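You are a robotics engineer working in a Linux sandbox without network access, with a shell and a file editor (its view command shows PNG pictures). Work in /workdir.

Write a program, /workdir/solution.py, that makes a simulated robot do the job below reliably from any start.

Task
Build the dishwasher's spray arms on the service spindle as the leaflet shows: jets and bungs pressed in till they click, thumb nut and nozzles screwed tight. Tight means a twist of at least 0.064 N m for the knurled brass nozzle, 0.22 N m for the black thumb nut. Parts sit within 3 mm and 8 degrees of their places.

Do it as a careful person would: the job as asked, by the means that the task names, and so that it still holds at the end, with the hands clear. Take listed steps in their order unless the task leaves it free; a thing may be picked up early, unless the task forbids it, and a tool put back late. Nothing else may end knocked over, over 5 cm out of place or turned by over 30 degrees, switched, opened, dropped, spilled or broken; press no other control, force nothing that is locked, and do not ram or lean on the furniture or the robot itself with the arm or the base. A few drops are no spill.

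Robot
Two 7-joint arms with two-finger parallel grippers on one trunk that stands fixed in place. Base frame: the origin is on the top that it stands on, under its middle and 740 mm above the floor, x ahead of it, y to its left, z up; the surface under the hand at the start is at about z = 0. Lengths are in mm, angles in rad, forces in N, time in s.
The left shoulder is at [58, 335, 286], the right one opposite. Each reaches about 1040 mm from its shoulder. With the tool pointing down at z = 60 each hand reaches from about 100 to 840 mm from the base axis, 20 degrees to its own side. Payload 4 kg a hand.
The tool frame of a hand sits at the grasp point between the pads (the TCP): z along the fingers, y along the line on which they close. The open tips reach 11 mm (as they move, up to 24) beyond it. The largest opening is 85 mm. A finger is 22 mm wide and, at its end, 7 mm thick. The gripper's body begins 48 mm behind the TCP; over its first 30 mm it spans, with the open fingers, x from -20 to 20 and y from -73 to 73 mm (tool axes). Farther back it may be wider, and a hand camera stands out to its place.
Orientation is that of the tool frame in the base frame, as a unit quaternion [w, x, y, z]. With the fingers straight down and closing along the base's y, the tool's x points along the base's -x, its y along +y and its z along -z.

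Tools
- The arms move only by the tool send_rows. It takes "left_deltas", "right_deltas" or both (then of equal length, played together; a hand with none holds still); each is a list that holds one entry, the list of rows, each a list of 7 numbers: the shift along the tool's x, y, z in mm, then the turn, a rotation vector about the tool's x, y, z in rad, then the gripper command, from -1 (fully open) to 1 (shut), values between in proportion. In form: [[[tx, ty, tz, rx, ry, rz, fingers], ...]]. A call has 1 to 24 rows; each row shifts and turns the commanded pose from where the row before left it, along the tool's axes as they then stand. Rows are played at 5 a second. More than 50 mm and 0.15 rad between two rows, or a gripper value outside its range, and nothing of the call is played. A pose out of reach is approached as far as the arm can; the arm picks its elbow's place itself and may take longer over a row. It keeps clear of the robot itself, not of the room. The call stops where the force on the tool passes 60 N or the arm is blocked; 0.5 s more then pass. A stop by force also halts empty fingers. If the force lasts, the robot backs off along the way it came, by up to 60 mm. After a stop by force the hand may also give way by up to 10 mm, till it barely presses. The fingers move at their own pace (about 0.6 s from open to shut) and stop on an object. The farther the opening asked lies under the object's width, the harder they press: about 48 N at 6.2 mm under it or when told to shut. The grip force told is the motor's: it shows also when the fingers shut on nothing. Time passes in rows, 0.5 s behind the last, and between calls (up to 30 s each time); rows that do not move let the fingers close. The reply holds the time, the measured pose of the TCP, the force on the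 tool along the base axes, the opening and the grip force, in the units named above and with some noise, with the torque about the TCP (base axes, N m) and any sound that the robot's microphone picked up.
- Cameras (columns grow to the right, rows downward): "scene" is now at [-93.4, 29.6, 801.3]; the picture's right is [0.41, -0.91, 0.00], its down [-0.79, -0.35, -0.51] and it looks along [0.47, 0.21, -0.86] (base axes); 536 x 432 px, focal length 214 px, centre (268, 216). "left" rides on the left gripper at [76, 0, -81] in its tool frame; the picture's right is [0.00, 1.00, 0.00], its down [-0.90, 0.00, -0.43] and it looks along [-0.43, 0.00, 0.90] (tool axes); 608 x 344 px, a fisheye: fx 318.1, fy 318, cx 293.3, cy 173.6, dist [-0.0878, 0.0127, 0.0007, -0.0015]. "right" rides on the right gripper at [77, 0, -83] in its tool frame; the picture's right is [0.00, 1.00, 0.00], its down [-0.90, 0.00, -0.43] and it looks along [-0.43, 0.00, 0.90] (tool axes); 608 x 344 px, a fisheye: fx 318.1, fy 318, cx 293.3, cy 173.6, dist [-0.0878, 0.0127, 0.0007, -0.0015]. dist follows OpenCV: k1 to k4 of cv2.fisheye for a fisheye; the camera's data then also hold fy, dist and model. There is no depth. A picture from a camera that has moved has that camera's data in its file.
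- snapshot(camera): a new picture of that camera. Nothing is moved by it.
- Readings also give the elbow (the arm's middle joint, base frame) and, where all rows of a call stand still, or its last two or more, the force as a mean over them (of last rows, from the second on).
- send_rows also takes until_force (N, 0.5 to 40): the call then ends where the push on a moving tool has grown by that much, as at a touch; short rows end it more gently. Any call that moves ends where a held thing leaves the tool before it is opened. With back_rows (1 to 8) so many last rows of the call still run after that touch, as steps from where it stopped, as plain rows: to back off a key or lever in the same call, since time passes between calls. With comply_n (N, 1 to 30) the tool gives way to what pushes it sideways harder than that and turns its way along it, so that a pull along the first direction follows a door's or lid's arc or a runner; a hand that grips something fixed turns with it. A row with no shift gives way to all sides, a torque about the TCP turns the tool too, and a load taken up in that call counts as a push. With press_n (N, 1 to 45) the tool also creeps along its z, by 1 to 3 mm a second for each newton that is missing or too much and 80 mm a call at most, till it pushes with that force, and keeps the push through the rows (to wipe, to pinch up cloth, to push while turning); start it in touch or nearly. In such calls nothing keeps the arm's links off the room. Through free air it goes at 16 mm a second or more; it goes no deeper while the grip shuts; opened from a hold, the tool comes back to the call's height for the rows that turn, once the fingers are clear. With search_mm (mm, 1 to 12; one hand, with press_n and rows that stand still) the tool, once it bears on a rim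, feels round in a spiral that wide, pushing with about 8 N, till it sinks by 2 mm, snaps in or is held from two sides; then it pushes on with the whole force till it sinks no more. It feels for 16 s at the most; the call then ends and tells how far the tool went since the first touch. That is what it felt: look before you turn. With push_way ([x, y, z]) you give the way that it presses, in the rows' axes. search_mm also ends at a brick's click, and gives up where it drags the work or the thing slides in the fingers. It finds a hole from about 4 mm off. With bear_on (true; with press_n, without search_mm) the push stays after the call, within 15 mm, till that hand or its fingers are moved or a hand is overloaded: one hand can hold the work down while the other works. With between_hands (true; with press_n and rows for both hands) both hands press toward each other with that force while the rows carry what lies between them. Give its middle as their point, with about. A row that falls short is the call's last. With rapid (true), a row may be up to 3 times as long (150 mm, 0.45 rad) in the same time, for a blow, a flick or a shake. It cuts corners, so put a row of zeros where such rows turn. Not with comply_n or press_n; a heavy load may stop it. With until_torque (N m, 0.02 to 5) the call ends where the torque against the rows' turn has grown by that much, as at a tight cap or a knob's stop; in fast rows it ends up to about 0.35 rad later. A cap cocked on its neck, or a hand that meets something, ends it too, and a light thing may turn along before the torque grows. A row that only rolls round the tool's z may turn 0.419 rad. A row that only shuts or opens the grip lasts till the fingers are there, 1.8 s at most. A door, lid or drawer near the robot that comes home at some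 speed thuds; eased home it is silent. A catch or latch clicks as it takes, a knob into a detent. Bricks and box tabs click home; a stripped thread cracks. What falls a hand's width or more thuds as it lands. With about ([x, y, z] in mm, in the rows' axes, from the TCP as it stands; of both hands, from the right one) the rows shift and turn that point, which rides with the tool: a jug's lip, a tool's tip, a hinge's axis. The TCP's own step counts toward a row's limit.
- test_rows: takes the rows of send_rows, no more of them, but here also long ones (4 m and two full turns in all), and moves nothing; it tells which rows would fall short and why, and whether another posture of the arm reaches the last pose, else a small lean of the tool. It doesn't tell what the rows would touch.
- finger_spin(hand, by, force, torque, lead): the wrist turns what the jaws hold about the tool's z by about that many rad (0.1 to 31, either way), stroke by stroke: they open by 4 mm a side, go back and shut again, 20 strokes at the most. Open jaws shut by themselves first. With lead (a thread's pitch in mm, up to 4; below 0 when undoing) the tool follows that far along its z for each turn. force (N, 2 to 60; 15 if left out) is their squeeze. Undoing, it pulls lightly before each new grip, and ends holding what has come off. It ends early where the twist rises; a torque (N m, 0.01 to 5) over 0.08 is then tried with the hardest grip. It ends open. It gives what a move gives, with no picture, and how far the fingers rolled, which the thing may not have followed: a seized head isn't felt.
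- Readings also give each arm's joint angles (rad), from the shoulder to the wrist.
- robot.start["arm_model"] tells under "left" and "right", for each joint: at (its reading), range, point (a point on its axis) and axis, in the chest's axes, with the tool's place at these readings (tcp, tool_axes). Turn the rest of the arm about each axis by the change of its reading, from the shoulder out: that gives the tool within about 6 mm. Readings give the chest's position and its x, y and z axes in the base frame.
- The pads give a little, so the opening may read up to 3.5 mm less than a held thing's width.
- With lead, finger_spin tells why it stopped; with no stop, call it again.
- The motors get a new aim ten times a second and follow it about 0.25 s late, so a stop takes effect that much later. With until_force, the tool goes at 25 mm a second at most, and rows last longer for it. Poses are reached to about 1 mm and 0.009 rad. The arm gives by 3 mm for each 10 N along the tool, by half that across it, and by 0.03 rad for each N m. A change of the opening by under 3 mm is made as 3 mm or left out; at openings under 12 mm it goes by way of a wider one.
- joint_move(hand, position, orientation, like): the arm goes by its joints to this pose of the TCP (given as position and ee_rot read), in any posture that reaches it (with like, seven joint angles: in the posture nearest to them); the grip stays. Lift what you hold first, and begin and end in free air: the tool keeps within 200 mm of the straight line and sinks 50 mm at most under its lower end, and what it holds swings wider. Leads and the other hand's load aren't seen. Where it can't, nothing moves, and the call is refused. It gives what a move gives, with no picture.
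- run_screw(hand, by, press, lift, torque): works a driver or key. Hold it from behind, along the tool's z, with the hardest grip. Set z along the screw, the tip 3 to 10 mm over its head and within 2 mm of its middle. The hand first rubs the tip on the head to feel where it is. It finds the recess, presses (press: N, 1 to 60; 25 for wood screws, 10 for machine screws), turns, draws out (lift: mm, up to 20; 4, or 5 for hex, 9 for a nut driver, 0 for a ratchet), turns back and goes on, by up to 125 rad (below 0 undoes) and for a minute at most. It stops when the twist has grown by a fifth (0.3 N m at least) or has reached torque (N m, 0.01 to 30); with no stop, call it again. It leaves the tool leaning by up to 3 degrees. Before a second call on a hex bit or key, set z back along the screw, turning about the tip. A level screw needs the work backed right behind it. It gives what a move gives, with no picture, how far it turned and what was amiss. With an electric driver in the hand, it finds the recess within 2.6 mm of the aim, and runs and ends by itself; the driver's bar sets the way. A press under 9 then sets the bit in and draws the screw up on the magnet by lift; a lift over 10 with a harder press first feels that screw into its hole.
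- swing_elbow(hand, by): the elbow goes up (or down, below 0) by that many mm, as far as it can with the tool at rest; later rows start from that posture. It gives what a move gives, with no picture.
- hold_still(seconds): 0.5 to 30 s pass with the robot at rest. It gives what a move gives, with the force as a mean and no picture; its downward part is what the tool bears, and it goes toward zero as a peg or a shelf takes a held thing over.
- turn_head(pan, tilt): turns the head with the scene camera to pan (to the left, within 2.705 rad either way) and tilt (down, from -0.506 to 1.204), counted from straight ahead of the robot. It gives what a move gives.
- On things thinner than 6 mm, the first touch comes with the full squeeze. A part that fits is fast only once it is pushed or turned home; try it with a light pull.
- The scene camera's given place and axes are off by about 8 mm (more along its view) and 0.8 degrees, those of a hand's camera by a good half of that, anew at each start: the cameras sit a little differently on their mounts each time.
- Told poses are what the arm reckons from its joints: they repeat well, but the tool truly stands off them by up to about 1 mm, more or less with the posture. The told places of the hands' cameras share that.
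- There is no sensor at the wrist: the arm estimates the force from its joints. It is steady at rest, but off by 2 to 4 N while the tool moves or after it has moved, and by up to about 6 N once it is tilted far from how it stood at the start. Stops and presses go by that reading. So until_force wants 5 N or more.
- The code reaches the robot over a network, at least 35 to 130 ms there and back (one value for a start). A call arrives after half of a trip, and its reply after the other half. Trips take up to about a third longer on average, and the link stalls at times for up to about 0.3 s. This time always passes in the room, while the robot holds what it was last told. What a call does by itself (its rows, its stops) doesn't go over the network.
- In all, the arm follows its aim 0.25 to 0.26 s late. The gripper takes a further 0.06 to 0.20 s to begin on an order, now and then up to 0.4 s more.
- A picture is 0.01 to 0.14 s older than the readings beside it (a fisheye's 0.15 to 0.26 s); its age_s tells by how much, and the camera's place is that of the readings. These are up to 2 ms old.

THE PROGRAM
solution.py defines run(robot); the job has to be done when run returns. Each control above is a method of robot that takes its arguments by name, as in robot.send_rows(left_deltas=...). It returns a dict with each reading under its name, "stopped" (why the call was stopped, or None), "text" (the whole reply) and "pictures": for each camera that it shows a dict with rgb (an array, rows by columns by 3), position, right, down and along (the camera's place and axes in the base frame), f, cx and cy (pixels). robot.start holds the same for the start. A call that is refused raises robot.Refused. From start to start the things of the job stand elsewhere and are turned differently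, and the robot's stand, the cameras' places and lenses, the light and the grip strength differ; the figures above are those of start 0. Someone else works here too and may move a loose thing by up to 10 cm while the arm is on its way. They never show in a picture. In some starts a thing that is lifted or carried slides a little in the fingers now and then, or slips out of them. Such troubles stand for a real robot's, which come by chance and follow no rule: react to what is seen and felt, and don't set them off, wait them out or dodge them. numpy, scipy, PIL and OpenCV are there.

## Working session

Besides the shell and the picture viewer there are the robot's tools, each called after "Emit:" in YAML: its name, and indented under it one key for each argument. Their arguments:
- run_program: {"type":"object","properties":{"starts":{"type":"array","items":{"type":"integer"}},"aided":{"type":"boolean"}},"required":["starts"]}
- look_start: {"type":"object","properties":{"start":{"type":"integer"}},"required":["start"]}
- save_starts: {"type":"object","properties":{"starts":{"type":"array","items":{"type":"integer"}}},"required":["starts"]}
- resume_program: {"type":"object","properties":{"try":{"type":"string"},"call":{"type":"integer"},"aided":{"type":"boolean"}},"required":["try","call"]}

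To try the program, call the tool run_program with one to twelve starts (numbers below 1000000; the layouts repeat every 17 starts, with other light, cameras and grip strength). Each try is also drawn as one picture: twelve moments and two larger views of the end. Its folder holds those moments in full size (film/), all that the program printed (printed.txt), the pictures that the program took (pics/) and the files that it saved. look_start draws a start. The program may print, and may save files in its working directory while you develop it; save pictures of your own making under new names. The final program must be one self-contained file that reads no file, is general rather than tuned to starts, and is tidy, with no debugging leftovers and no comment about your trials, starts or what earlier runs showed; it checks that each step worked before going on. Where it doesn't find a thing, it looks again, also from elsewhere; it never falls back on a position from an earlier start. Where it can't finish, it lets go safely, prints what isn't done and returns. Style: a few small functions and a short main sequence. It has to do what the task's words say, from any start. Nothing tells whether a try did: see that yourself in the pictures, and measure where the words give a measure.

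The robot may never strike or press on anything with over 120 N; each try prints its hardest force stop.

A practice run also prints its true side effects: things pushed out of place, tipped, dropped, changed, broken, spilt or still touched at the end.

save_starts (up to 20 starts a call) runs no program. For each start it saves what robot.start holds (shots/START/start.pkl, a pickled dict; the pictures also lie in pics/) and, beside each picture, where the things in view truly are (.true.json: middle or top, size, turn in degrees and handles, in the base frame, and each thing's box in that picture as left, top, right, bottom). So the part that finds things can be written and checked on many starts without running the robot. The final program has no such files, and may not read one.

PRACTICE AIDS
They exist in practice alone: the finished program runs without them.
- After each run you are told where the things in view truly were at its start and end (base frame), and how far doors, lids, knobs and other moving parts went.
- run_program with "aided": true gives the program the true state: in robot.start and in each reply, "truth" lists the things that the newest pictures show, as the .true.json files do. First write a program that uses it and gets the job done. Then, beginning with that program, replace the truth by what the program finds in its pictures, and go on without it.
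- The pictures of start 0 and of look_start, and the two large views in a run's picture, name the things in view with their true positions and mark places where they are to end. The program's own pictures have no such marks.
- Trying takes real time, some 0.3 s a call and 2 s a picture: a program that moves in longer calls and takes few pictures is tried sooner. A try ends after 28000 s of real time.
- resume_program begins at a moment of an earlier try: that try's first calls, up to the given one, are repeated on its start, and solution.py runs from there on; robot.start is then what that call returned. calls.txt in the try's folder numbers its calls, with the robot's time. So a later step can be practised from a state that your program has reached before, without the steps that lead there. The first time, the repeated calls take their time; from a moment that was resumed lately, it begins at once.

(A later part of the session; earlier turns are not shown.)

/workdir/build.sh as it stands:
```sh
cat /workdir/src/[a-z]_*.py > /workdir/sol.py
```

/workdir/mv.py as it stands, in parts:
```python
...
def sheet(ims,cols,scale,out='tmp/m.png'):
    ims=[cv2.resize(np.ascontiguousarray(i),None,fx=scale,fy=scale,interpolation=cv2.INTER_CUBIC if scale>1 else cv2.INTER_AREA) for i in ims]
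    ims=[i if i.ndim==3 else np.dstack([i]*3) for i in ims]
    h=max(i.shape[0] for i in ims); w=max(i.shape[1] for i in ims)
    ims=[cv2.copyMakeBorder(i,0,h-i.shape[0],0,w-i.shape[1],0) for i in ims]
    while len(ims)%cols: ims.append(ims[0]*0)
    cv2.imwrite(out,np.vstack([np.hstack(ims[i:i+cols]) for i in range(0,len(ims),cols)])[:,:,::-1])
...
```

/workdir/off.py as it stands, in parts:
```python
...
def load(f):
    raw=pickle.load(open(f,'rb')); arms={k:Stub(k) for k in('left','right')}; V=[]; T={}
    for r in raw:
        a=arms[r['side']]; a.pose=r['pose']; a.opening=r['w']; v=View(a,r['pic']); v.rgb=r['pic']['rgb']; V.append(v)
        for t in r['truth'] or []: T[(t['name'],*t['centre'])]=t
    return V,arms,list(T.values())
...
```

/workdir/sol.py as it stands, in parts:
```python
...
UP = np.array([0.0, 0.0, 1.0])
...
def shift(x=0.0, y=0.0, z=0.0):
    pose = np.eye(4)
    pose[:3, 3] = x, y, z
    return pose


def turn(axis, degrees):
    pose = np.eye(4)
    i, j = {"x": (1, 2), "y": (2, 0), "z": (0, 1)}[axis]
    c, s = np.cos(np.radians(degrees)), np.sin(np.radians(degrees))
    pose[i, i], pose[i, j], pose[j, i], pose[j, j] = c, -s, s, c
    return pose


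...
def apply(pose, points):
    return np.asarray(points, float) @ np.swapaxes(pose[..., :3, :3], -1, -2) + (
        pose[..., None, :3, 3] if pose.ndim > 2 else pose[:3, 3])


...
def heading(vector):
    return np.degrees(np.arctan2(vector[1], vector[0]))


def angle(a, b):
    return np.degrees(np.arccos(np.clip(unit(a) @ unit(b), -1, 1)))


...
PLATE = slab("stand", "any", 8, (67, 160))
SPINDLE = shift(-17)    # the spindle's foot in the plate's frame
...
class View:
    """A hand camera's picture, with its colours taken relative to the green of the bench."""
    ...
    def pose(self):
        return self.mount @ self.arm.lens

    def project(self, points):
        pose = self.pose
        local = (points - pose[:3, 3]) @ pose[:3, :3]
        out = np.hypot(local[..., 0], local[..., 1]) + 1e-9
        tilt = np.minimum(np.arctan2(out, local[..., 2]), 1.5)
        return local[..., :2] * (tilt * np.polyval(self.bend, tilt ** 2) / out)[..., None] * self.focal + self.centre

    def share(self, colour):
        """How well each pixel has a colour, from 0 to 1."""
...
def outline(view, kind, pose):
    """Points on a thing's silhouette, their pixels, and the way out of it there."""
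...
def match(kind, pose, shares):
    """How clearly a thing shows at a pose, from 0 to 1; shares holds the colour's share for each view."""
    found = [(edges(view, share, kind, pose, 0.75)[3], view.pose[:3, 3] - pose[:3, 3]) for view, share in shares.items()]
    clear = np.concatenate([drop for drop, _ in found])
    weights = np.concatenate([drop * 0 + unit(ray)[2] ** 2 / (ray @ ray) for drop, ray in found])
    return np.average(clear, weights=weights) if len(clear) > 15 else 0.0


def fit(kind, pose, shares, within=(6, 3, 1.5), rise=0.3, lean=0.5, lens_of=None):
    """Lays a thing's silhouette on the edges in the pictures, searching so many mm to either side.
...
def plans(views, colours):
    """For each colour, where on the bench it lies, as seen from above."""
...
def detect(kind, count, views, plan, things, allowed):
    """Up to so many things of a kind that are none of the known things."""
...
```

```bash
cd /workdir && cat solution.py off.py mv.py tmp/t2.py
```

```text
import sys,time,pickle; sys.path.insert(0,'/workdir')
from core3 import *
np.set_printoptions(precision=2,suppress=True,linewidth=150)
def run(robot):
    arms=[Arm(robot,'left'),Arm(robot,'right')]; sc=Scene(arms); out=[]; V=[]; T={}
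    def look(A,tag):
        time.sleep(.3); o=robot.snapshot(camera=A.side)
        out.append(dict(side=A.side,pic=o['pictures'][A.side],pose=A.pose,w=A.opening,truth=o.get('truth'),tag=tag)); V.append(View(A,o['pictures'][A.side]))
        for t in o['truth']: T[(t['name'],*t['centre'])]=t
    for A in arms:
        if A.pose[2,3]<325: A.nudge([0,0,330-A.pose[2,3]],40)
    sc.park(arms[1]); st=None; rng=np.random.default_rng(1)
    for A in arms:
        s=np.sign(A.shoulder[1])
        if st and np.linalg.norm(st.middle[:2]-A.shoulder[:2])>800: continue
        for x,y,a in [(340,380,0),(300,700,45),(560,640,30),(640,330,0),(580,40,-20),(330,60,-45)]:
            if st and abs(y*s-st.middle[1])>600: continue
            if sc.visit(A,[shift(x,y*s,330)@turn('z',a*s)@CAMERA_AHEAD]): look(A,'survey')
        if not st:
            st=detect(PLATE,1,V,plans(V,['any'])['any'],[],lambda x,y:True)[0]; st.loose=False; st.pose=st.pose@turn('z',180*(st.pose[0,0]<0)); sc.things.append(st)
        sc.set_clutter(clutter(V,sc.things))
        out_=heading(st.middle-A.shoulder)
        for a,z in ((135,190),(45,230),(-45,190),(-135,230)):
            ok=sc.visit(A,[shift(*st.middle[:2],z)@turn('z',out_+a)@turn('y',t)@shift(d)@CAMERA_AHEAD for t,d in((0,45),(-15,45),(15,45),(0,-20))][:4])
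            print(A.side,a,ok,A.reply['time'],A.pose[:3,3])
            if ok: look(A,'cal')
        for t in list(T.values()):
            c=np.array(t['centre'])
            if any(k in t['name'] for k in('jet','bung','nozzle','nut','ring','sleeve',' arm')) and 'leaf' not in t['name'] and (c[1]>0)==(s>0) and c[0]<600:
                tilt=rng.choice([0,20,30]); a0=rng.uniform(0,360)
                for a in a0+np.arange(0,360,45):
                    G=shift(*c[:2],c[2])@turn('z',a)@turn('y',tilt)@DOWN@shift(z=-22)
                    if sc.gap(carried(shift(z=45)@G,ROUGH))>5 and A.posture([shift(z=150)@G,shift(z=45)@G],A.joints,sc.gap)[0] is not None: break
                else: continue
                try:
                    if sc.visit(A,[shift(z=150)@G]):
                        look(A,'top '+t['name']); out[-1]['t']=t
                        A.glide(shift(z=45)@G,40); look(A,'hover '+t['name']); out[-1]['t']=t; A.nudge([0,0,130],45)
                except Setback as e: print(e)
        sc.park(A)
    pickle.dump(out,open('views.pkl','wb'))
# offline helpers
import os; os.system('sh /workdir/build.sh')
from sol import *
import pickle,glob,time
from mv import sheet
np.set_printoptions(precision=2,suppress=True,linewidth=170)
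class Stub:
    def __init__(s,side): s.side=side; s.lens=np.eye(4)
def load(f):
    raw=pickle.load(open(f,'rb')); arms={k:Stub(k) for k in('left','right')}; V=[]; T={}
    for r in raw:
        a=arms[r['side']]; a.pose=r['pose']; a.opening=r['w']; v=View(a,r['pic']); v.rgb=r['pic']['rgb']; V.append(v)
        for t in r['truth'] or []: T[(t['name'],*t['centre'])]=t
    return V,arms,list(T.values())
def draw(v,things,im=None,s=1):
    im=cv2.resize(v.rgb if im is None else im,None,fx=s,fy=s,interpolation=cv2.INTER_CUBIC).copy()
    for k,p in things:
        _,px,w=outline(v,k,p)
        for (u,x),d in zip(px,w):
            cv2.circle(im,(int(((u+.5)*s-.5)*16),int(((x+.5)*s-.5)*16)),8,(255,0,255),-1,cv2.LINE_AA,4)
    return im
import sys,pickle,cv2,numpy as np
def sheet(ims,cols,scale,out='tmp/m.png'):
    ims=[cv2.resize(np.ascontiguousarray(i),None,fx=scale,fy=scale,interpolation=cv2.INTER_CUBIC if scale>1 else cv2.INTER_AREA) for i in ims]
    ims=[i if i.ndim==3 else np.dstack([i]*3) for i in ims]
    h=max(i.shape[0] for i in ims); w=max(i.shape[1] for i in ims)
    ims=[cv2.copyMakeBorder(i,0,h-i.shape[0],0,w-i.shape[1],0) for i in ims]
    while len(ims)%cols: ims.append(ims[0]*0)
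    cv2.imwrite(out,np.vstack([np.hstack(ims[i:i+cols]) for i in range(0,len(ims),cols)])[:,:,::-1])
if __name__=='__main__':
    v=pickle.load(open(sys.argv[1],'rb')); sheet([x['pic']['rgb'] for x in v],3,1)
import sys; sys.path.insert(0,'/workdir')
from off import *
def cmp(th,T):
    c=[t for t in T if th.kind.name in t['name']]
    m=th.middle; tilt=angle(th.pose[:3,2],UP); hd=heading(-th.pose[:3,2]) if th.kind.round else heading(th.pose[:3,0])
    s='%-14s %s tilt %3.0f hd %4.0f score %.2f'%(th.kind.name,m.round(1),tilt,hd,getattr(th,'score',0))
    if c:
        t=min(c,key=lambda t:np.linalg.norm(t['centre']-m)); s+='  err %s tilt %d yaw %d'%((m-t['centre']).round(1),t['tilt'],t['yaw'])
    return s
if __name__=='__main__':
  out=[]
  for s in sys.argv[1:]:
    t=time.time()
    V,arms,T=load(f'runs/022_start{s}/views.pkl')
    P=plans(V[:6],['any']); st=detect(PLATE,1,V[:6],P['any'],[],lambda x,y:True)[0]; st.loose=False; print(cmp(st,T),time.time()-t)
    st.pose=st.pose@turn('z',180*(st.pose[0,0]<0))
    for k,vs in(('left',V[:6]),('right',V[6:])):
        sh={v:v.share('any') for v in vs}; p=fit(PLATE,st.pose,sh,(12,8,5,3,2,1.5),rise=.01,lean=.01,lens_of=arms[k]); print(k,p[:3,3],arms[k].lens[:3,3])
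        if k=='left': st.pose=p
    if st.pose[1,3]>450: V=V[:6]
    P=plans(V,'any wood blue red brass dark pale'.split()); things=[st]
    for k,n in((BIG_BLOCK,1),(SMALL_BLOCK,1),(WASH_ARM,1),(RINSE_ARM,1),(NUT,1),(SLEEVE,1),(RING,1),(JET,6),(BUNG,2),(NOZZLE,2)):
        f=detect(k,n,V,P[k.colour],things,lambda x,y:abs(y-st.pose[1,3])<520 and x<620)
        for th in f: th.loose=k.colour!='wood'; print(cmp(th,T))
        things+=f
    print(time.time()-t); H=clutter(V,things); print(time.time()-t)
    out+=[(np.dstack([P['any']*.5+P['red']*.5,P['any']*.5+P['brass']*.5,P['any']*.5+P['blue']*.5])*255).astype(np.uint8),cv2.resize(cv2.applyColorMap((np.sqrt(H/280)*255).astype(np.uint8),cv2.COLORMAP_VIRIDIS)[15:112,12:250,::-1],None,fx=4,fy=4,interpolation=0)]
  sheet(out,2,1)
```

```bash
cd /workdir && python3 - <<'E'
import pickle,numpy as np
for s in (17,18,20,21,23,26,28,32):
    raw=pickle.load(open(f'runs/023_start{s}/views.pkl','rb'))
    print(s,len(raw),[ (r['side'][0]+':'+r['tag']) for r in raw if not r['tag'].startswith('hover')])
r=raw[8]; print(r['truth'][:3]); print({k:v for k,v in r['pic'].items() if k!='rgb'})
E
cat runs/023_start17/printed.txt | head -50; ls runs/023_start17
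```

```text
17 36 ['l:survey', 'l:survey', 'l:survey', 'l:survey', 'l:survey', 'l:survey', 'l:cal', 'l:cal', 'l:cal', 'l:cal', 'l:top spacer sleeve', 'l:top steel rinse arm', 'l:top blue jet', 'l:top blue jet', 'l:top blue jet', 'l:top blue jet', 'l:top blue jet', 'l:top red bung', 'l:top knurled brass nozzle', 'l:top knurled brass nozzle', 'r:survey', 'r:survey', 'r:cal', 'r:cal', 'r:top bearing ring']
18 40 ['l:survey', 'l:survey', 'l:survey', 'l:survey', 'l:survey', 'l:survey', 'l:cal', 'l:cal', 'l:cal', 'l:cal', 'l:top blue jet', 'l:top blue jet', 'l:top blue jet', 'l:top blue jet', 'l:top blue jet', 'l:top red bung', 'r:survey', 'r:survey', 'r:survey', 'r:survey', 'r:cal', 'r:cal', 'r:cal', 'r:cal', 'r:top bearing ring', 'r:top steel rinse arm', 'r:top knurled brass nozzle', 'r:top knurled brass nozzle', 'r:top black thumb nut']
20 40 ['l:survey', 'l:survey', 'l:survey', 'l:survey', 'l:survey', 'l:survey', 'l:cal', 'l:cal', 'l:cal', 'l:cal', 'l:top blue jet', 'l:top blue jet', 'l:top blue jet', 'l:top blue jet', 'l:top blue jet', 'l:top red bung', 'r:survey', 'r:survey', 'r:survey', 'r:survey', 'r:cal', 'r:cal', 'r:cal', 'r:cal', 'r:top bearing ring', 'r:top spacer sleeve', 'r:top steel rinse arm', 'r:top knurled brass nozzle', 'r:top knurled brass nozzle']
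21 38 ['l:survey', 'l:survey', 'l:survey', 'l:survey', 'l:survey', 'l:survey', 'l:cal', 'l:cal', 'l:cal', 'l:cal', 'l:top blue jet', 'l:top blue jet', 'l:top blue jet', 'l:top blue jet', 'l:top blue jet', 'l:top knurled brass nozzle', 'r:survey', 'r:survey', 'r:survey', 'r:survey', 'r:cal', 'r:cal', 'r:cal', 'r:cal', 'r:top spacer sleeve', 'r:top steel rinse arm', 'r:top knurled brass nozzle', 'r:top black thumb nut']
23 36 ['l:survey', 'l:survey', 'l:survey', 'l:survey', 'l:survey', 'l:survey', 'l:cal', 'l:cal', 'l:cal', 'l:cal', 'l:top bearing ring', 'l:top spacer sleeve', 'l:top steel rinse arm', 'l:top blue jet', 'l:top blue jet', 'l:top blue jet', 'l:top blue jet', 'l:top blue jet', 'l:top blue jet', 'l:top red bung', 'l:top red bung', 'l:top knurled brass nozzle', 'l:top black thumb nut']
26 34 ['l:survey', 'l:survey', 'l:survey', 'l:survey', 'l:survey', 'l:survey', 'l:cal', 'l:cal', 'l:cal', 'l:cal', 'l:top bearing ring', 'l:top spacer sleeve', 'l:top steel rinse arm', 'l:top blue jet', 'l:top blue jet', 'l:top blue jet', 'l:top blue jet', 'l:top red bung', 'l:top red bung', 'l:top knurled brass nozzle', 'l:top knurled brass nozzle', 'l:top black thumb nut']
28 40 ['l:survey', 'l:survey', 'l:survey', 'l:survey', 'l:survey', 'l:survey', 'l:cal', 'l:cal', 'l:cal', 'l:cal', 'l:top blue jet', 'l:top blue jet', 'l:top blue jet', 'l:top blue jet', 'l:top red bung', 'l:top red bung', 'l:top knurled brass nozzle', 'l:top black thumb nut', 'r:survey', 'r:survey', 'r:survey', 'r:survey', 'r:cal', 'r:cal', 'r:cal', 'r:cal', 'r:top spacer sleeve', 'r:top steel rinse arm', 'r:top blue jet']
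32 34 ['l:survey', 'l:survey', 'l:survey', 'l:survey', 'l:survey', 'l:survey', 'l:cal', 'l:cal', 'l:cal', 'l:cal', 'l:top bearing ring', 'l:top spacer sleeve', 'l:top blue jet', 'l:top blue jet', 'l:top blue jet', 'l:top blue jet', 'l:top blue jet', 'l:top red bung', 'l:top knurled brass nozzle', 'l:top black thumb nut', 'r:survey', 'r:survey', 'r:top steel rinse arm']
[{'name': 'bearing ring', 'centre': [244.0, 167.0, 5.0], 'size': [34.0, 34.0, 9.0], 'yaw': 44.0, 'tilt': 0, 'foot_top_z': [0.0, 9.0]}, {'name': 'grey wash arm', 'centre': [255.0, 370.0, 11.0], 'size': [324.0, 41.0, 22.0], 'yaw': -90.0, 'tilt': 0, 'foot_top_z': [0.0, 22.0]}, {'name': 'spacer sleeve', 'centre': [199.0, 242.0, 15.0], 'size': [25.0, 25.0, 30.0], 'yaw': 70.0, 'tilt': 0, 'foot_top_z': [0.0, 30.0]}]
{'position': array([518.3, 291.2, 237.5]), 'right': array([-0.6109, -0.7917, -0.0024]), 'down': array([-0.6019,  0.4625,  0.6511]), 'along': array([-0.5144,  0.3991, -0.7591]), 'f': 318.1, 'cx': 293.3, 'cy': 173.6, 'fy': 318.0, 'dist': array([-0.0878,  0.0127,  0.0007, -0.0015]), 'model': 'fisheye', 'age_s': 0.209}
left 135 True 40.4 [378.1 356.6 190.1]
left 45 True 45.2 [440.5 353.1 241.3]
left -45 True 50.8 [438.9 291.8 178.2]
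left -135 True 55.9 [378.1 293.6 217.9]
right 135 True 194.8 [366.9 310.8 177.9]
right 45 False 194.8 [366.9 310.8 177.9]
right -45 False 194.8 [366.9 310.8 177.9]
right -135 True 208.6 [421.4 281.9 217.9]
calls.txt
film
film.png
pics
printed.txt
solution.py
views.pkl
```

View /workdir/start0/pics/000_scene.png

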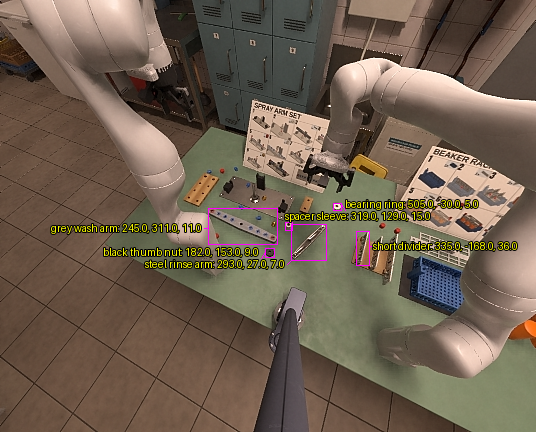

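```bash
cd /workdir && python3 - <<'E'
import pickle,numpy as np
from mv import sheet
raw=pickle.load(open(f'runs/023_start18/views.pkl','rb'))
sheet([r['pic']['rgb'] for r in raw[:18]],3,1)
names={}
for r in raw:
    for t in r['truth'] or []: names[(t['name'],*t['centre'])]=t
for t in names.values(): print(t)
E
```

```text
{'name': 'bearing ring', 'centre': [395.0, -112.0, 5.0], 'size': [34.0, 34.0, 9.0], 'yaw': -52.0, 'tilt': 0, 'foot_top_z': [0.0, 9.0]}
{'name': 'grey wash arm', 'centre': [210.0, 134.0, 11.0], 'size': [324.0, 41.0, 22.0], 'yaw': -86.0, 'tilt': 0, 'foot_top_z': [0.0, 22.0]}
{'name': 'spacer sleeve', 'centre': [279.0, 108.0, 15.0], 'size': [25.0, 25.0, 30.0], 'yaw': 171.0, 'tilt': 0, 'foot_top_z': [0.0, 30.0]}
{'name': 'steel rinse arm', 'centre': [311.0, -192.0, 7.0], 'size': [200.0, 27.0, 14.0], 'yaw': 90.0, 'tilt': 0, 'foot_top_z': [0.0, 14.0]}
{'name': 'blue jet', 'centre': [302.0, 234.0, 8.0], 'size': [16.0, 16.0, 23.0], 'yaw': 123.0, 'tilt': 90, 'foot_top_z': [0.0, 16.0]}
{'name': 'blue jet', 'centre': [273.0, 544.0, 8.0], 'size': [16.0, 16.0, 23.0], 'yaw': 40.0, 'tilt': 90, 'foot_top_z': [0.0, 16.0]}
{'name': 'blue jet', 'centre': [418.0, 278.0, 16.0], 'size': [16.0, 16.0, 23.0], 'yaw': -94.0, 'tilt': 90, 'foot_top_z': [5.0, 27.0]}
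{'name': 'blue jet', 'centre': [295.0, 331.0, 8.0], 'size': [16.0, 16.0, 23.0], 'yaw': -122.0, 'tilt': 90, 'foot_top_z': [0.0, 16.0]}
{'name': 'blue jet', 'centre': [441.0, 207.0, 16.0], 'size': [16.0, 16.0, 23.0], 'yaw': 14.0, 'tilt': 90, 'foot_top_z': [8.0, 24.0]}
{'name': 'blue jet', 'centre': [425.0, 99.0, 16.0], 'size': [16.0, 16.0, 23.0], 'yaw': 98.0, 'tilt': 90, 'foot_top_z': [8.0, 24.0]}
{'name': 'red bung', 'centre': [384.0, 547.0, 11.0], 'size': [21.0, 21.0, 22.0], 'yaw': -129.0, 'tilt': 0, 'foot_top_z': [0.0, 22.0]}
{'name': 'red bung', 'centre': [190.0, 375.0, 11.0], 'size': [21.0, 21.0, 22.0], 'yaw': 110.0, 'tilt': 0, 'foot_top_z': [0.0, 22.0]}
{'name': 'knurled brass nozzle', 'centre': [422.0, -26.0, 9.0], 'size': [19.0, 19.0, 25.0], 'yaw': 105.0, 'tilt': 90, 'foot_top_z': [-2.0, 21.0]}
{'name': 'knurled brass nozzle', 'centre': [386.0, -223.0, 10.0], 'size': [19.0, 19.0, 25.0], 'yaw': 164.0, 'tilt': 90, 'foot_top_z': [0.0, 19.0]}
{'name': 'black thumb nut', 'centre': [317.0, -42.0, 9.0], 'size': [34.0, 34.0, 18.0], 'yaw': 148.0, 'tilt': 0, 'foot_top_z': [0.0, 18.0]}
{'name': 'orange beaker', 'centre': [262.0, -825.0, 40.0], 'size': [56.0, 56.0, 80.0], 'yaw': 0.0, 'tilt': 180, 'foot_top_z': [0.0, 80.0]}
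{'name': 'spray arm leaflet', 'centre': [632.0, 286.0, 133.0], 'size': [420.0, 193.0, 265.0], 'yaw': -82.0, 'tilt': 0, 'foot_top_z': [0.0, 265.0]}
{'name': 'short divider', 'centre': [335.0, -370.0, 36.0], 'size': [131.0, 4.0, 56.0], 'yaw': 0.0, 'tilt': 0, 'foot_top_z': [8.0, 64.0]}
{'name': 'red locking cap', 'centre': [485.0, -380.0, 10.0], 'size': [20.0, 20.0, 20.0], 'yaw': 0.0, 'tilt': 0, 'foot_top_z': [0.0, 20.0]}
{'name': 'red locking cap', 'centre': [485.0, -440.0, 10.0], 'size': [20.0, 20.0, 20.0], 'yaw': 0.0, 'tilt': 0, 'foot_top_z': [0.0, 20.0]}
{'name': 'short divider', 'centre': [335.0, -318.0, 36.0], 'size': [131.0, 4.0, 56.0], 'yaw': 0.0, 'tilt': 0, 'foot_top_z': [8.0, 64.0]}
{'name': 'long divider', 'centre': [335.0, -422.0, 36.0], 'size': [199.0, 4.0, 56.0], 'yaw': 0.0, 'tilt': 0, 'foot_top_z': [8.0, 64.0]}
```

View /workdir/tmp/m.png

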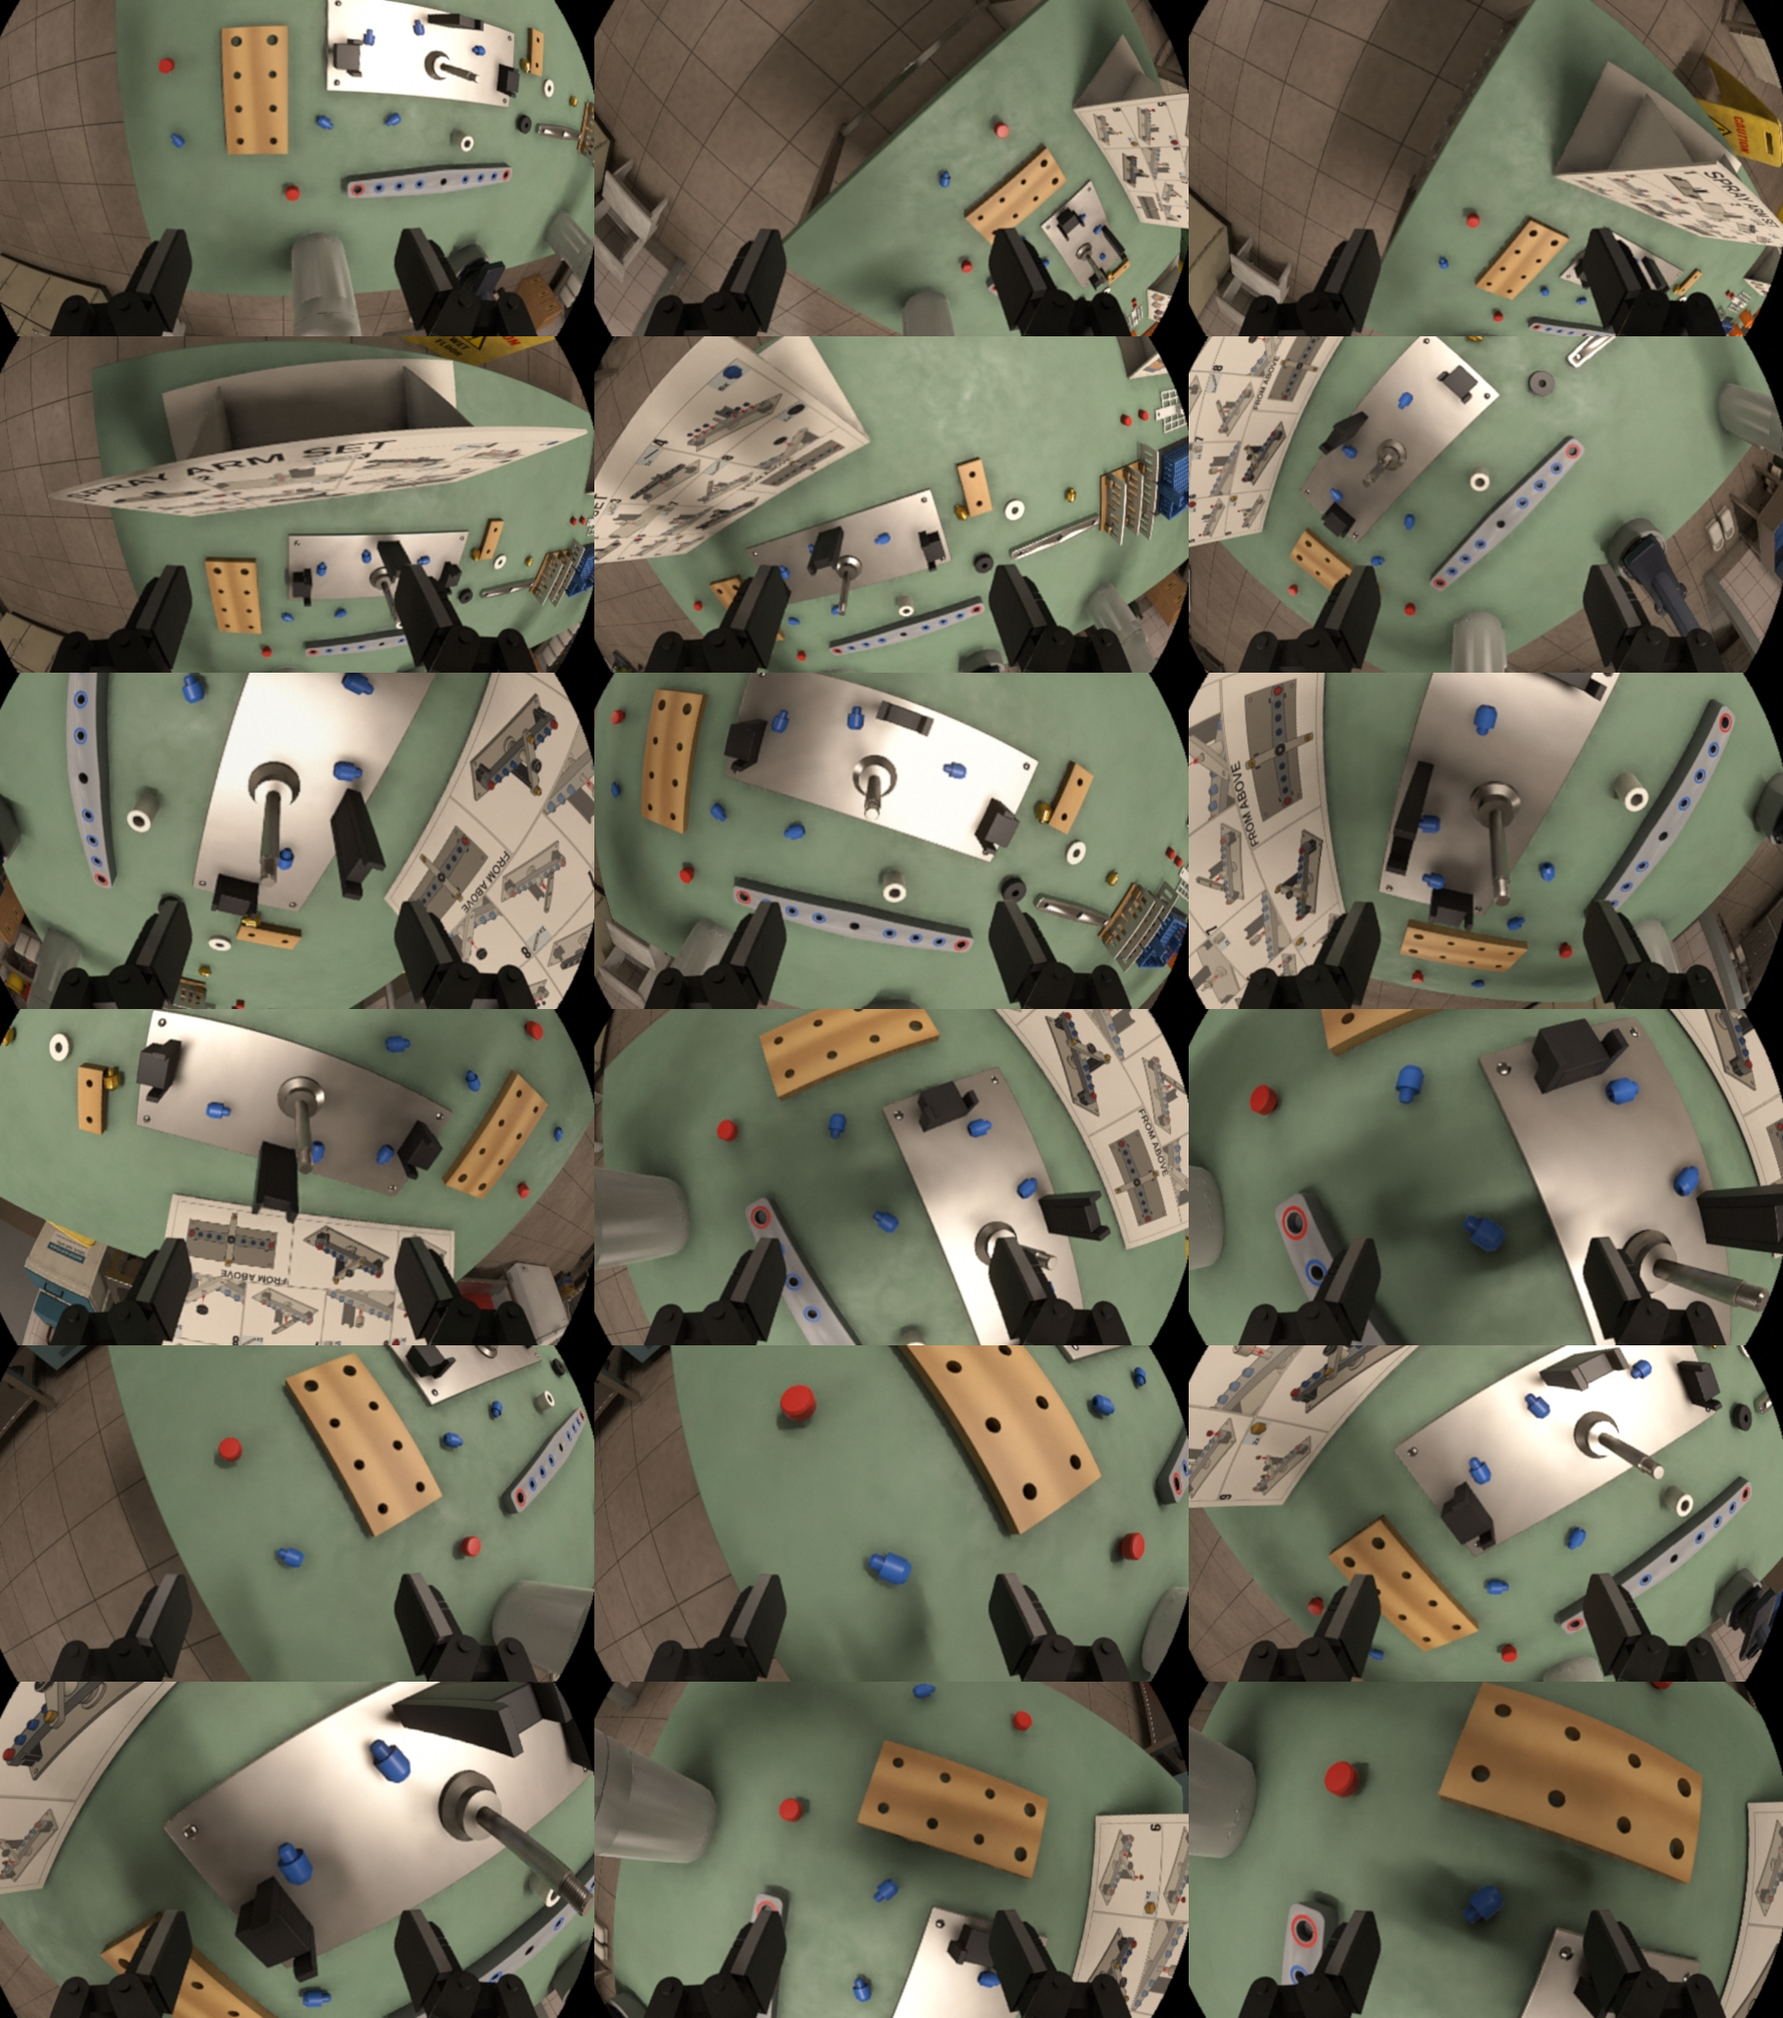

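```bash
cd /workdir && cat > off.py <<'E'
# offline helpers
import os; os.system('sh /workdir/build.sh')
from sol import *
import pickle,glob,time
from mv import sheet
np.set_printoptions(precision=2,suppress=True,linewidth=170)
class Stub:
    def __init__(s,side): s.side=side; s.lens=np.eye(4)
def load(f):
    raw=pickle.load(open(f,'rb')); arms={k:Stub(k) for k in('left','right')}; V=[]; T={}
    for r in raw:
        a=arms[r['side']]; a.pose=r['pose']; a.opening=r['w']; v=View(a,r['pic']); v.rgb=r['pic']['rgb']; V.append(v)
        v.tag=r.get('tag'); v.t=r.get('t'); v.truth=r['truth']
        for t in r['truth'] or []: T[(t['name'],*t['centre'])]=t
    return V,arms,list(T.values())
def draw(v,things,im=None,s=1):
    im=cv2.resize(v.rgb if im is None else im,None,fx=s,fy=s,interpolation=cv2.INTER_CUBIC).copy()
    for k,p in things:
        _,px,w=outline(v,k,p)
        for (u,x),d in zip(px,w):
            cv2.circle(im,(int(((u+.5)*s-.5)*16),int(((x+.5)*s-.5)*16)),8,(255,0,255),-1,cv2.LINE_AA,4)
    return im
def crop(v,things,pt,r=40,s=4,im=None):
    big=draw(v,things,im,s); u,w=((v.project(np.array([pt],float))[0]+.5)*s).astype(int); big=cv2.copyMakeBorder(big,*[r*s*3]*4,0)
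    u=np.clip(u,-r*s,big.shape[1]-7*r*s); w=np.clip(w,-r*s,big.shape[0]-7*r*s)
    return big[w+2*r*s:w+4*r*s,u+2*r*s:u+4*r*s]
def cmp(th,T):
    c=[t for t in T if th.kind.name in t['name']]
    m=th.middle; tilt=angle(th.pose[:3,2],UP); hd=heading(-th.pose[:3,2]) if th.kind.round else heading(th.pose[:3,0])
    s='%-14s %s tilt %3.0f hd %4.0f'%(th.kind.name,m.round(1),tilt,hd)
    if c:
        t=min(c,key=lambda t:np.linalg.norm(t['centre']-m)); s+='  err %s tilt %d yaw %d'%((m-t['centre']).round(1),t['tilt'],t['yaw'])
    return s
STARTS=(17,18,20,21,23,26,28,32)
E
cat > tmp/t3.py <<'E'
import sys; sys.path.insert(0,'/workdir')
from off import *
for s in STARTS:
    t=time.time()
    V,arms,T=load(f'runs/023_start{s}/views.pkl')
    P=plans(V[:6],['any']); st=detect(PLATE,1,V[:6],P['any'],[],lambda x,y:True)[0]; st.loose=False
    st.pose=st.pose@turn('z',180*(st.pose[0,0]<0)); print(s,cmp(st,T),time.time()-t)
    for k in arms:
        vs=[v for v in V if v.arm is arms[k] and v.tag in('survey','cal')]
        if not vs: continue
        for use in (vs,[v for v in vs if v.tag=='cal']):
            arms[k].lens=np.eye(4)
            sh={v:v.share('any') for v in use}; p=fit(PLATE,st.pose,sh,(12,8,5,3,2,1.5,1.5),rise=.01,lean=.01,lens_of=arms[k]); print('  ',k,len(use),apply(p@SPINDLE,[0,0,0]),'%.2f'%heading(p[:3,0]),arms[k].lens[:3,3],np.degrees(Rotation.from_matrix(arms[k].lens[:3,:3]).as_rotvec()),'%.2f'%match(PLATE,p,sh))
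E
python3 tmp/t3.py; grep -h -i "stand\|spindle" runs/023_start17/printed.txt | head
```

```text
17 stand          [408.9 323.5   4.2] tilt   1 hd    0 1.544050693511963
   left 10 [388.99 320.73  -0.15] 0.01 [1.15 3.07 2.76] [-0.    0.09  0.02] 0.66
   left 4 [389.15 321.27  -0.15] -0.01 [-1.62  3.08  2.96] [-0.02  0.59  0.09] 0.65
   right 4 [383.98 324.12  -0.15] 0.05 [ 11.31 -10.89  -7.25] [-1.45 -0.46  0.34] 0.56
   right 2 [385.76 324.72  -0.15] 1.27 [  9.82 -10.4    2.18] [-1.12 -0.32 -0.94] 0.59
18 stand          [405.6 166.    4.1] tilt   2 hd   -0 1.496887445449829
   left 10 [389.5  170.2   -0.51] 0.05 [-0.94 -1.54  2.42] [-0.21 -0.32 -0.08] 0.60
   left 4 [390.04 170.01  -0.51] 0.14 [-0.26 -6.01  4.46] [-0.59 -0.33 -0.25] 0.45
   right 8 [390.62 169.21  -0.51] -0.04 [ 0.09 -0.25  7.72] [-0.31 -0.19  0.31] 0.56
   right 4 [391.11 170.31  -0.51] -0.52 [ 1.66 -4.44  3.48] [-1.02 -0.52  0.62] 0.54
20 stand          [407.2  67.9   4.2] tilt   1 hd    0 1.3926033973693848
   left 10 [390.23  70.94  -0.05] 0.06 [ 1.63 -2.56  3.56] [-0.24 -0.39  0.06] 0.60
   left 4 [390.08  70.42  -0.05] 0.01 [ 1.56 -5.02  6.41] [-0.49 -0.35  0.03] 0.44
   right 8 [390.76  70.25  -0.05] 0.03 [ 0.42 -1.71 -7.48] [-0.38  0.34  0.24] 0.60
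   right 4 [391.02  71.2   -0.05] -0.57 [ 1.81 -3.13 -6.87] [-0.65  0.04  0.65] 0.57
21 stand          [409.7  69.1  -1.9] tilt   4 hd    1 1.3426263332366943
   left 10 [389.67  70.59  -6.93] 0.27 [-0.34 -0.23  1.43] [-0.35 -0.02  0.22] 0.55
   left 4 [389.58  71.87  -6.93] 0.41 [-0.68  1.49 -0.65] [-0.15  0.08  0.06] 0.51
   right 8 [390.65  68.99  -6.93] 0.43 [-0.19 -4.25  7.05] [ 0.04  0.38 -0.31] 0.51
   right 4 [391.56  69.85  -6.93] -1.42 [-0.85 -3.45  3.59] [0.35 0.27 1.35] 0.47
23 stand          [360.8 620.7   3.9] tilt   1 hd   -0 1.3454444408416748
   left 10 [340.07 619.1   -0.36] 0.04 [-1.34 -0.44  5.19] [-0.35  0.15 -0.24] 0.61
   left 4 [339.75 619.52  -0.36] -0.17 [-0.15 -1.57  4.5 ] [-0.52 -0.05 -0.18] 0.61
26 stand          [411.7 574.1   4. ] tilt   1 hd    0 1.3157591819763184
   left 10 [390.07 569.27  -0.2 ] 0.00 [4.3  3.95 7.96] [-0.16 -0.2   0.09] 0.64
   left 4 [390.19 569.33  -0.2 ] 0.66 [2.71 3.25 9.1 ] [-0.25  0.27 -0.46] 0.61
28 stand          [408.4  75.5   3.8] tilt   0 hd   -0 1.3906707763671875
   left 10 [390.95  71.02  -0.25] -0.00 [ 1.27 -1.02 -6.41] [-0.08  0.42  0.07] 0.63
   left 4 [391.07  70.25  -0.25] -0.56 [ 2.83 -4.49 -3.  ] [-0.48  0.04  0.54] 0.48
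   right 8 [390.68  69.59  -0.25] 0.13 [-1.05 -3.99 -0.68] [-0.19  0.2  -0.08] 0.60
   right 4 [390.71  69.86  -0.25] -0.20 [ 3.55 -6.18 -1.87] [-0.78 -0.61 -0.1 ] 0.62
32 stand          [408.9 375.8   4. ] tilt   2 hd    1 1.3386919498443604
   left 10 [389.24 370.34  -0.44] 0.13 [3.4  3.07 1.64] [-0.06  0.21  0.25] 0.63
   left 4 [389.46 371.59  -0.44] 0.08 [-2.44  5.76  1.36] [0.41 1.22 0.46] 0.64
   right 2 [391.06 362.31  -0.44] 0.06 [-0.15  1.08 -2.53] [-0.07  0.68  0.36] 0.74Traceback (most recent call last):
  File "/workdir/tmp/t3.py", line 13, in <module>
    sh={v:v.share('any') for v in use}; p=fit(PLATE,st.pose,sh,(12,8,5,3,2,1.5,1.5),rise=.01,lean=.01,lens_of=arms[k]); print('  ',k,len(use),apply(p@SPINDLE,[0,0,0]),'%.2f'%heading(p[:3,0]),arms[k].lens[:3,3],np.degrees(Rotation.from_matrix(arms[k].lens[:3,:3]).as_rotvec()),'%.2f'%match(PLATE,p,sh))
                                          ~~~^^^^^^^^^^^^^^^^^^^^^^^^^^^^^^^^^^^^^^^^^^^^^^^^^^^^^^^^^^^^^^^^^^^^^^^^^
  File "/workdir/sol.py", line 565, in fit
    rows, misses, clear = np.vstack(rows), np.concatenate(misses) - total[12], np.concatenate(clear)
                          ~~~~~~~~~^^^^^^
    return _nx.concatenate(arrs, 0, dtype=dtype, casting=casting)
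           ~~~~~~~~~~~~~~~^^^^^^^^^^^^^^^^^^^^^^^^^^^^^^^^^^^^^^^
ValueError: need at least one array to concatenate
```

```bash
cd /workdir && cat > tmp/t4.py <<'E'
import sys; sys.path.insert(0,'/workdir')
from off import *
out=[]
for s,y in ((18,170),(26,570)):
    V,arms,T=load(f'runs/023_start{s}/views.pkl')
    vs=V[:10]; sh={v:v.share('any') for v in vs}; p=fit(PLATE,shift(407,y),sh,(12,8,5,3,2,1.5,1.5),rise=.01,lean=.01,lens_of=arms['left'])
    for v in (V[7],V[9]):
        out+=[draw(v,[(PLATE,p)],None,1.5),draw(v,[(PLATE,p)],np.dstack([(v.share('any')*255).astype(np.uint8)]*3),1.5)]
sheet(out,2,1)
E
python3 tmp/t4.py
```

```text
(no output)
```

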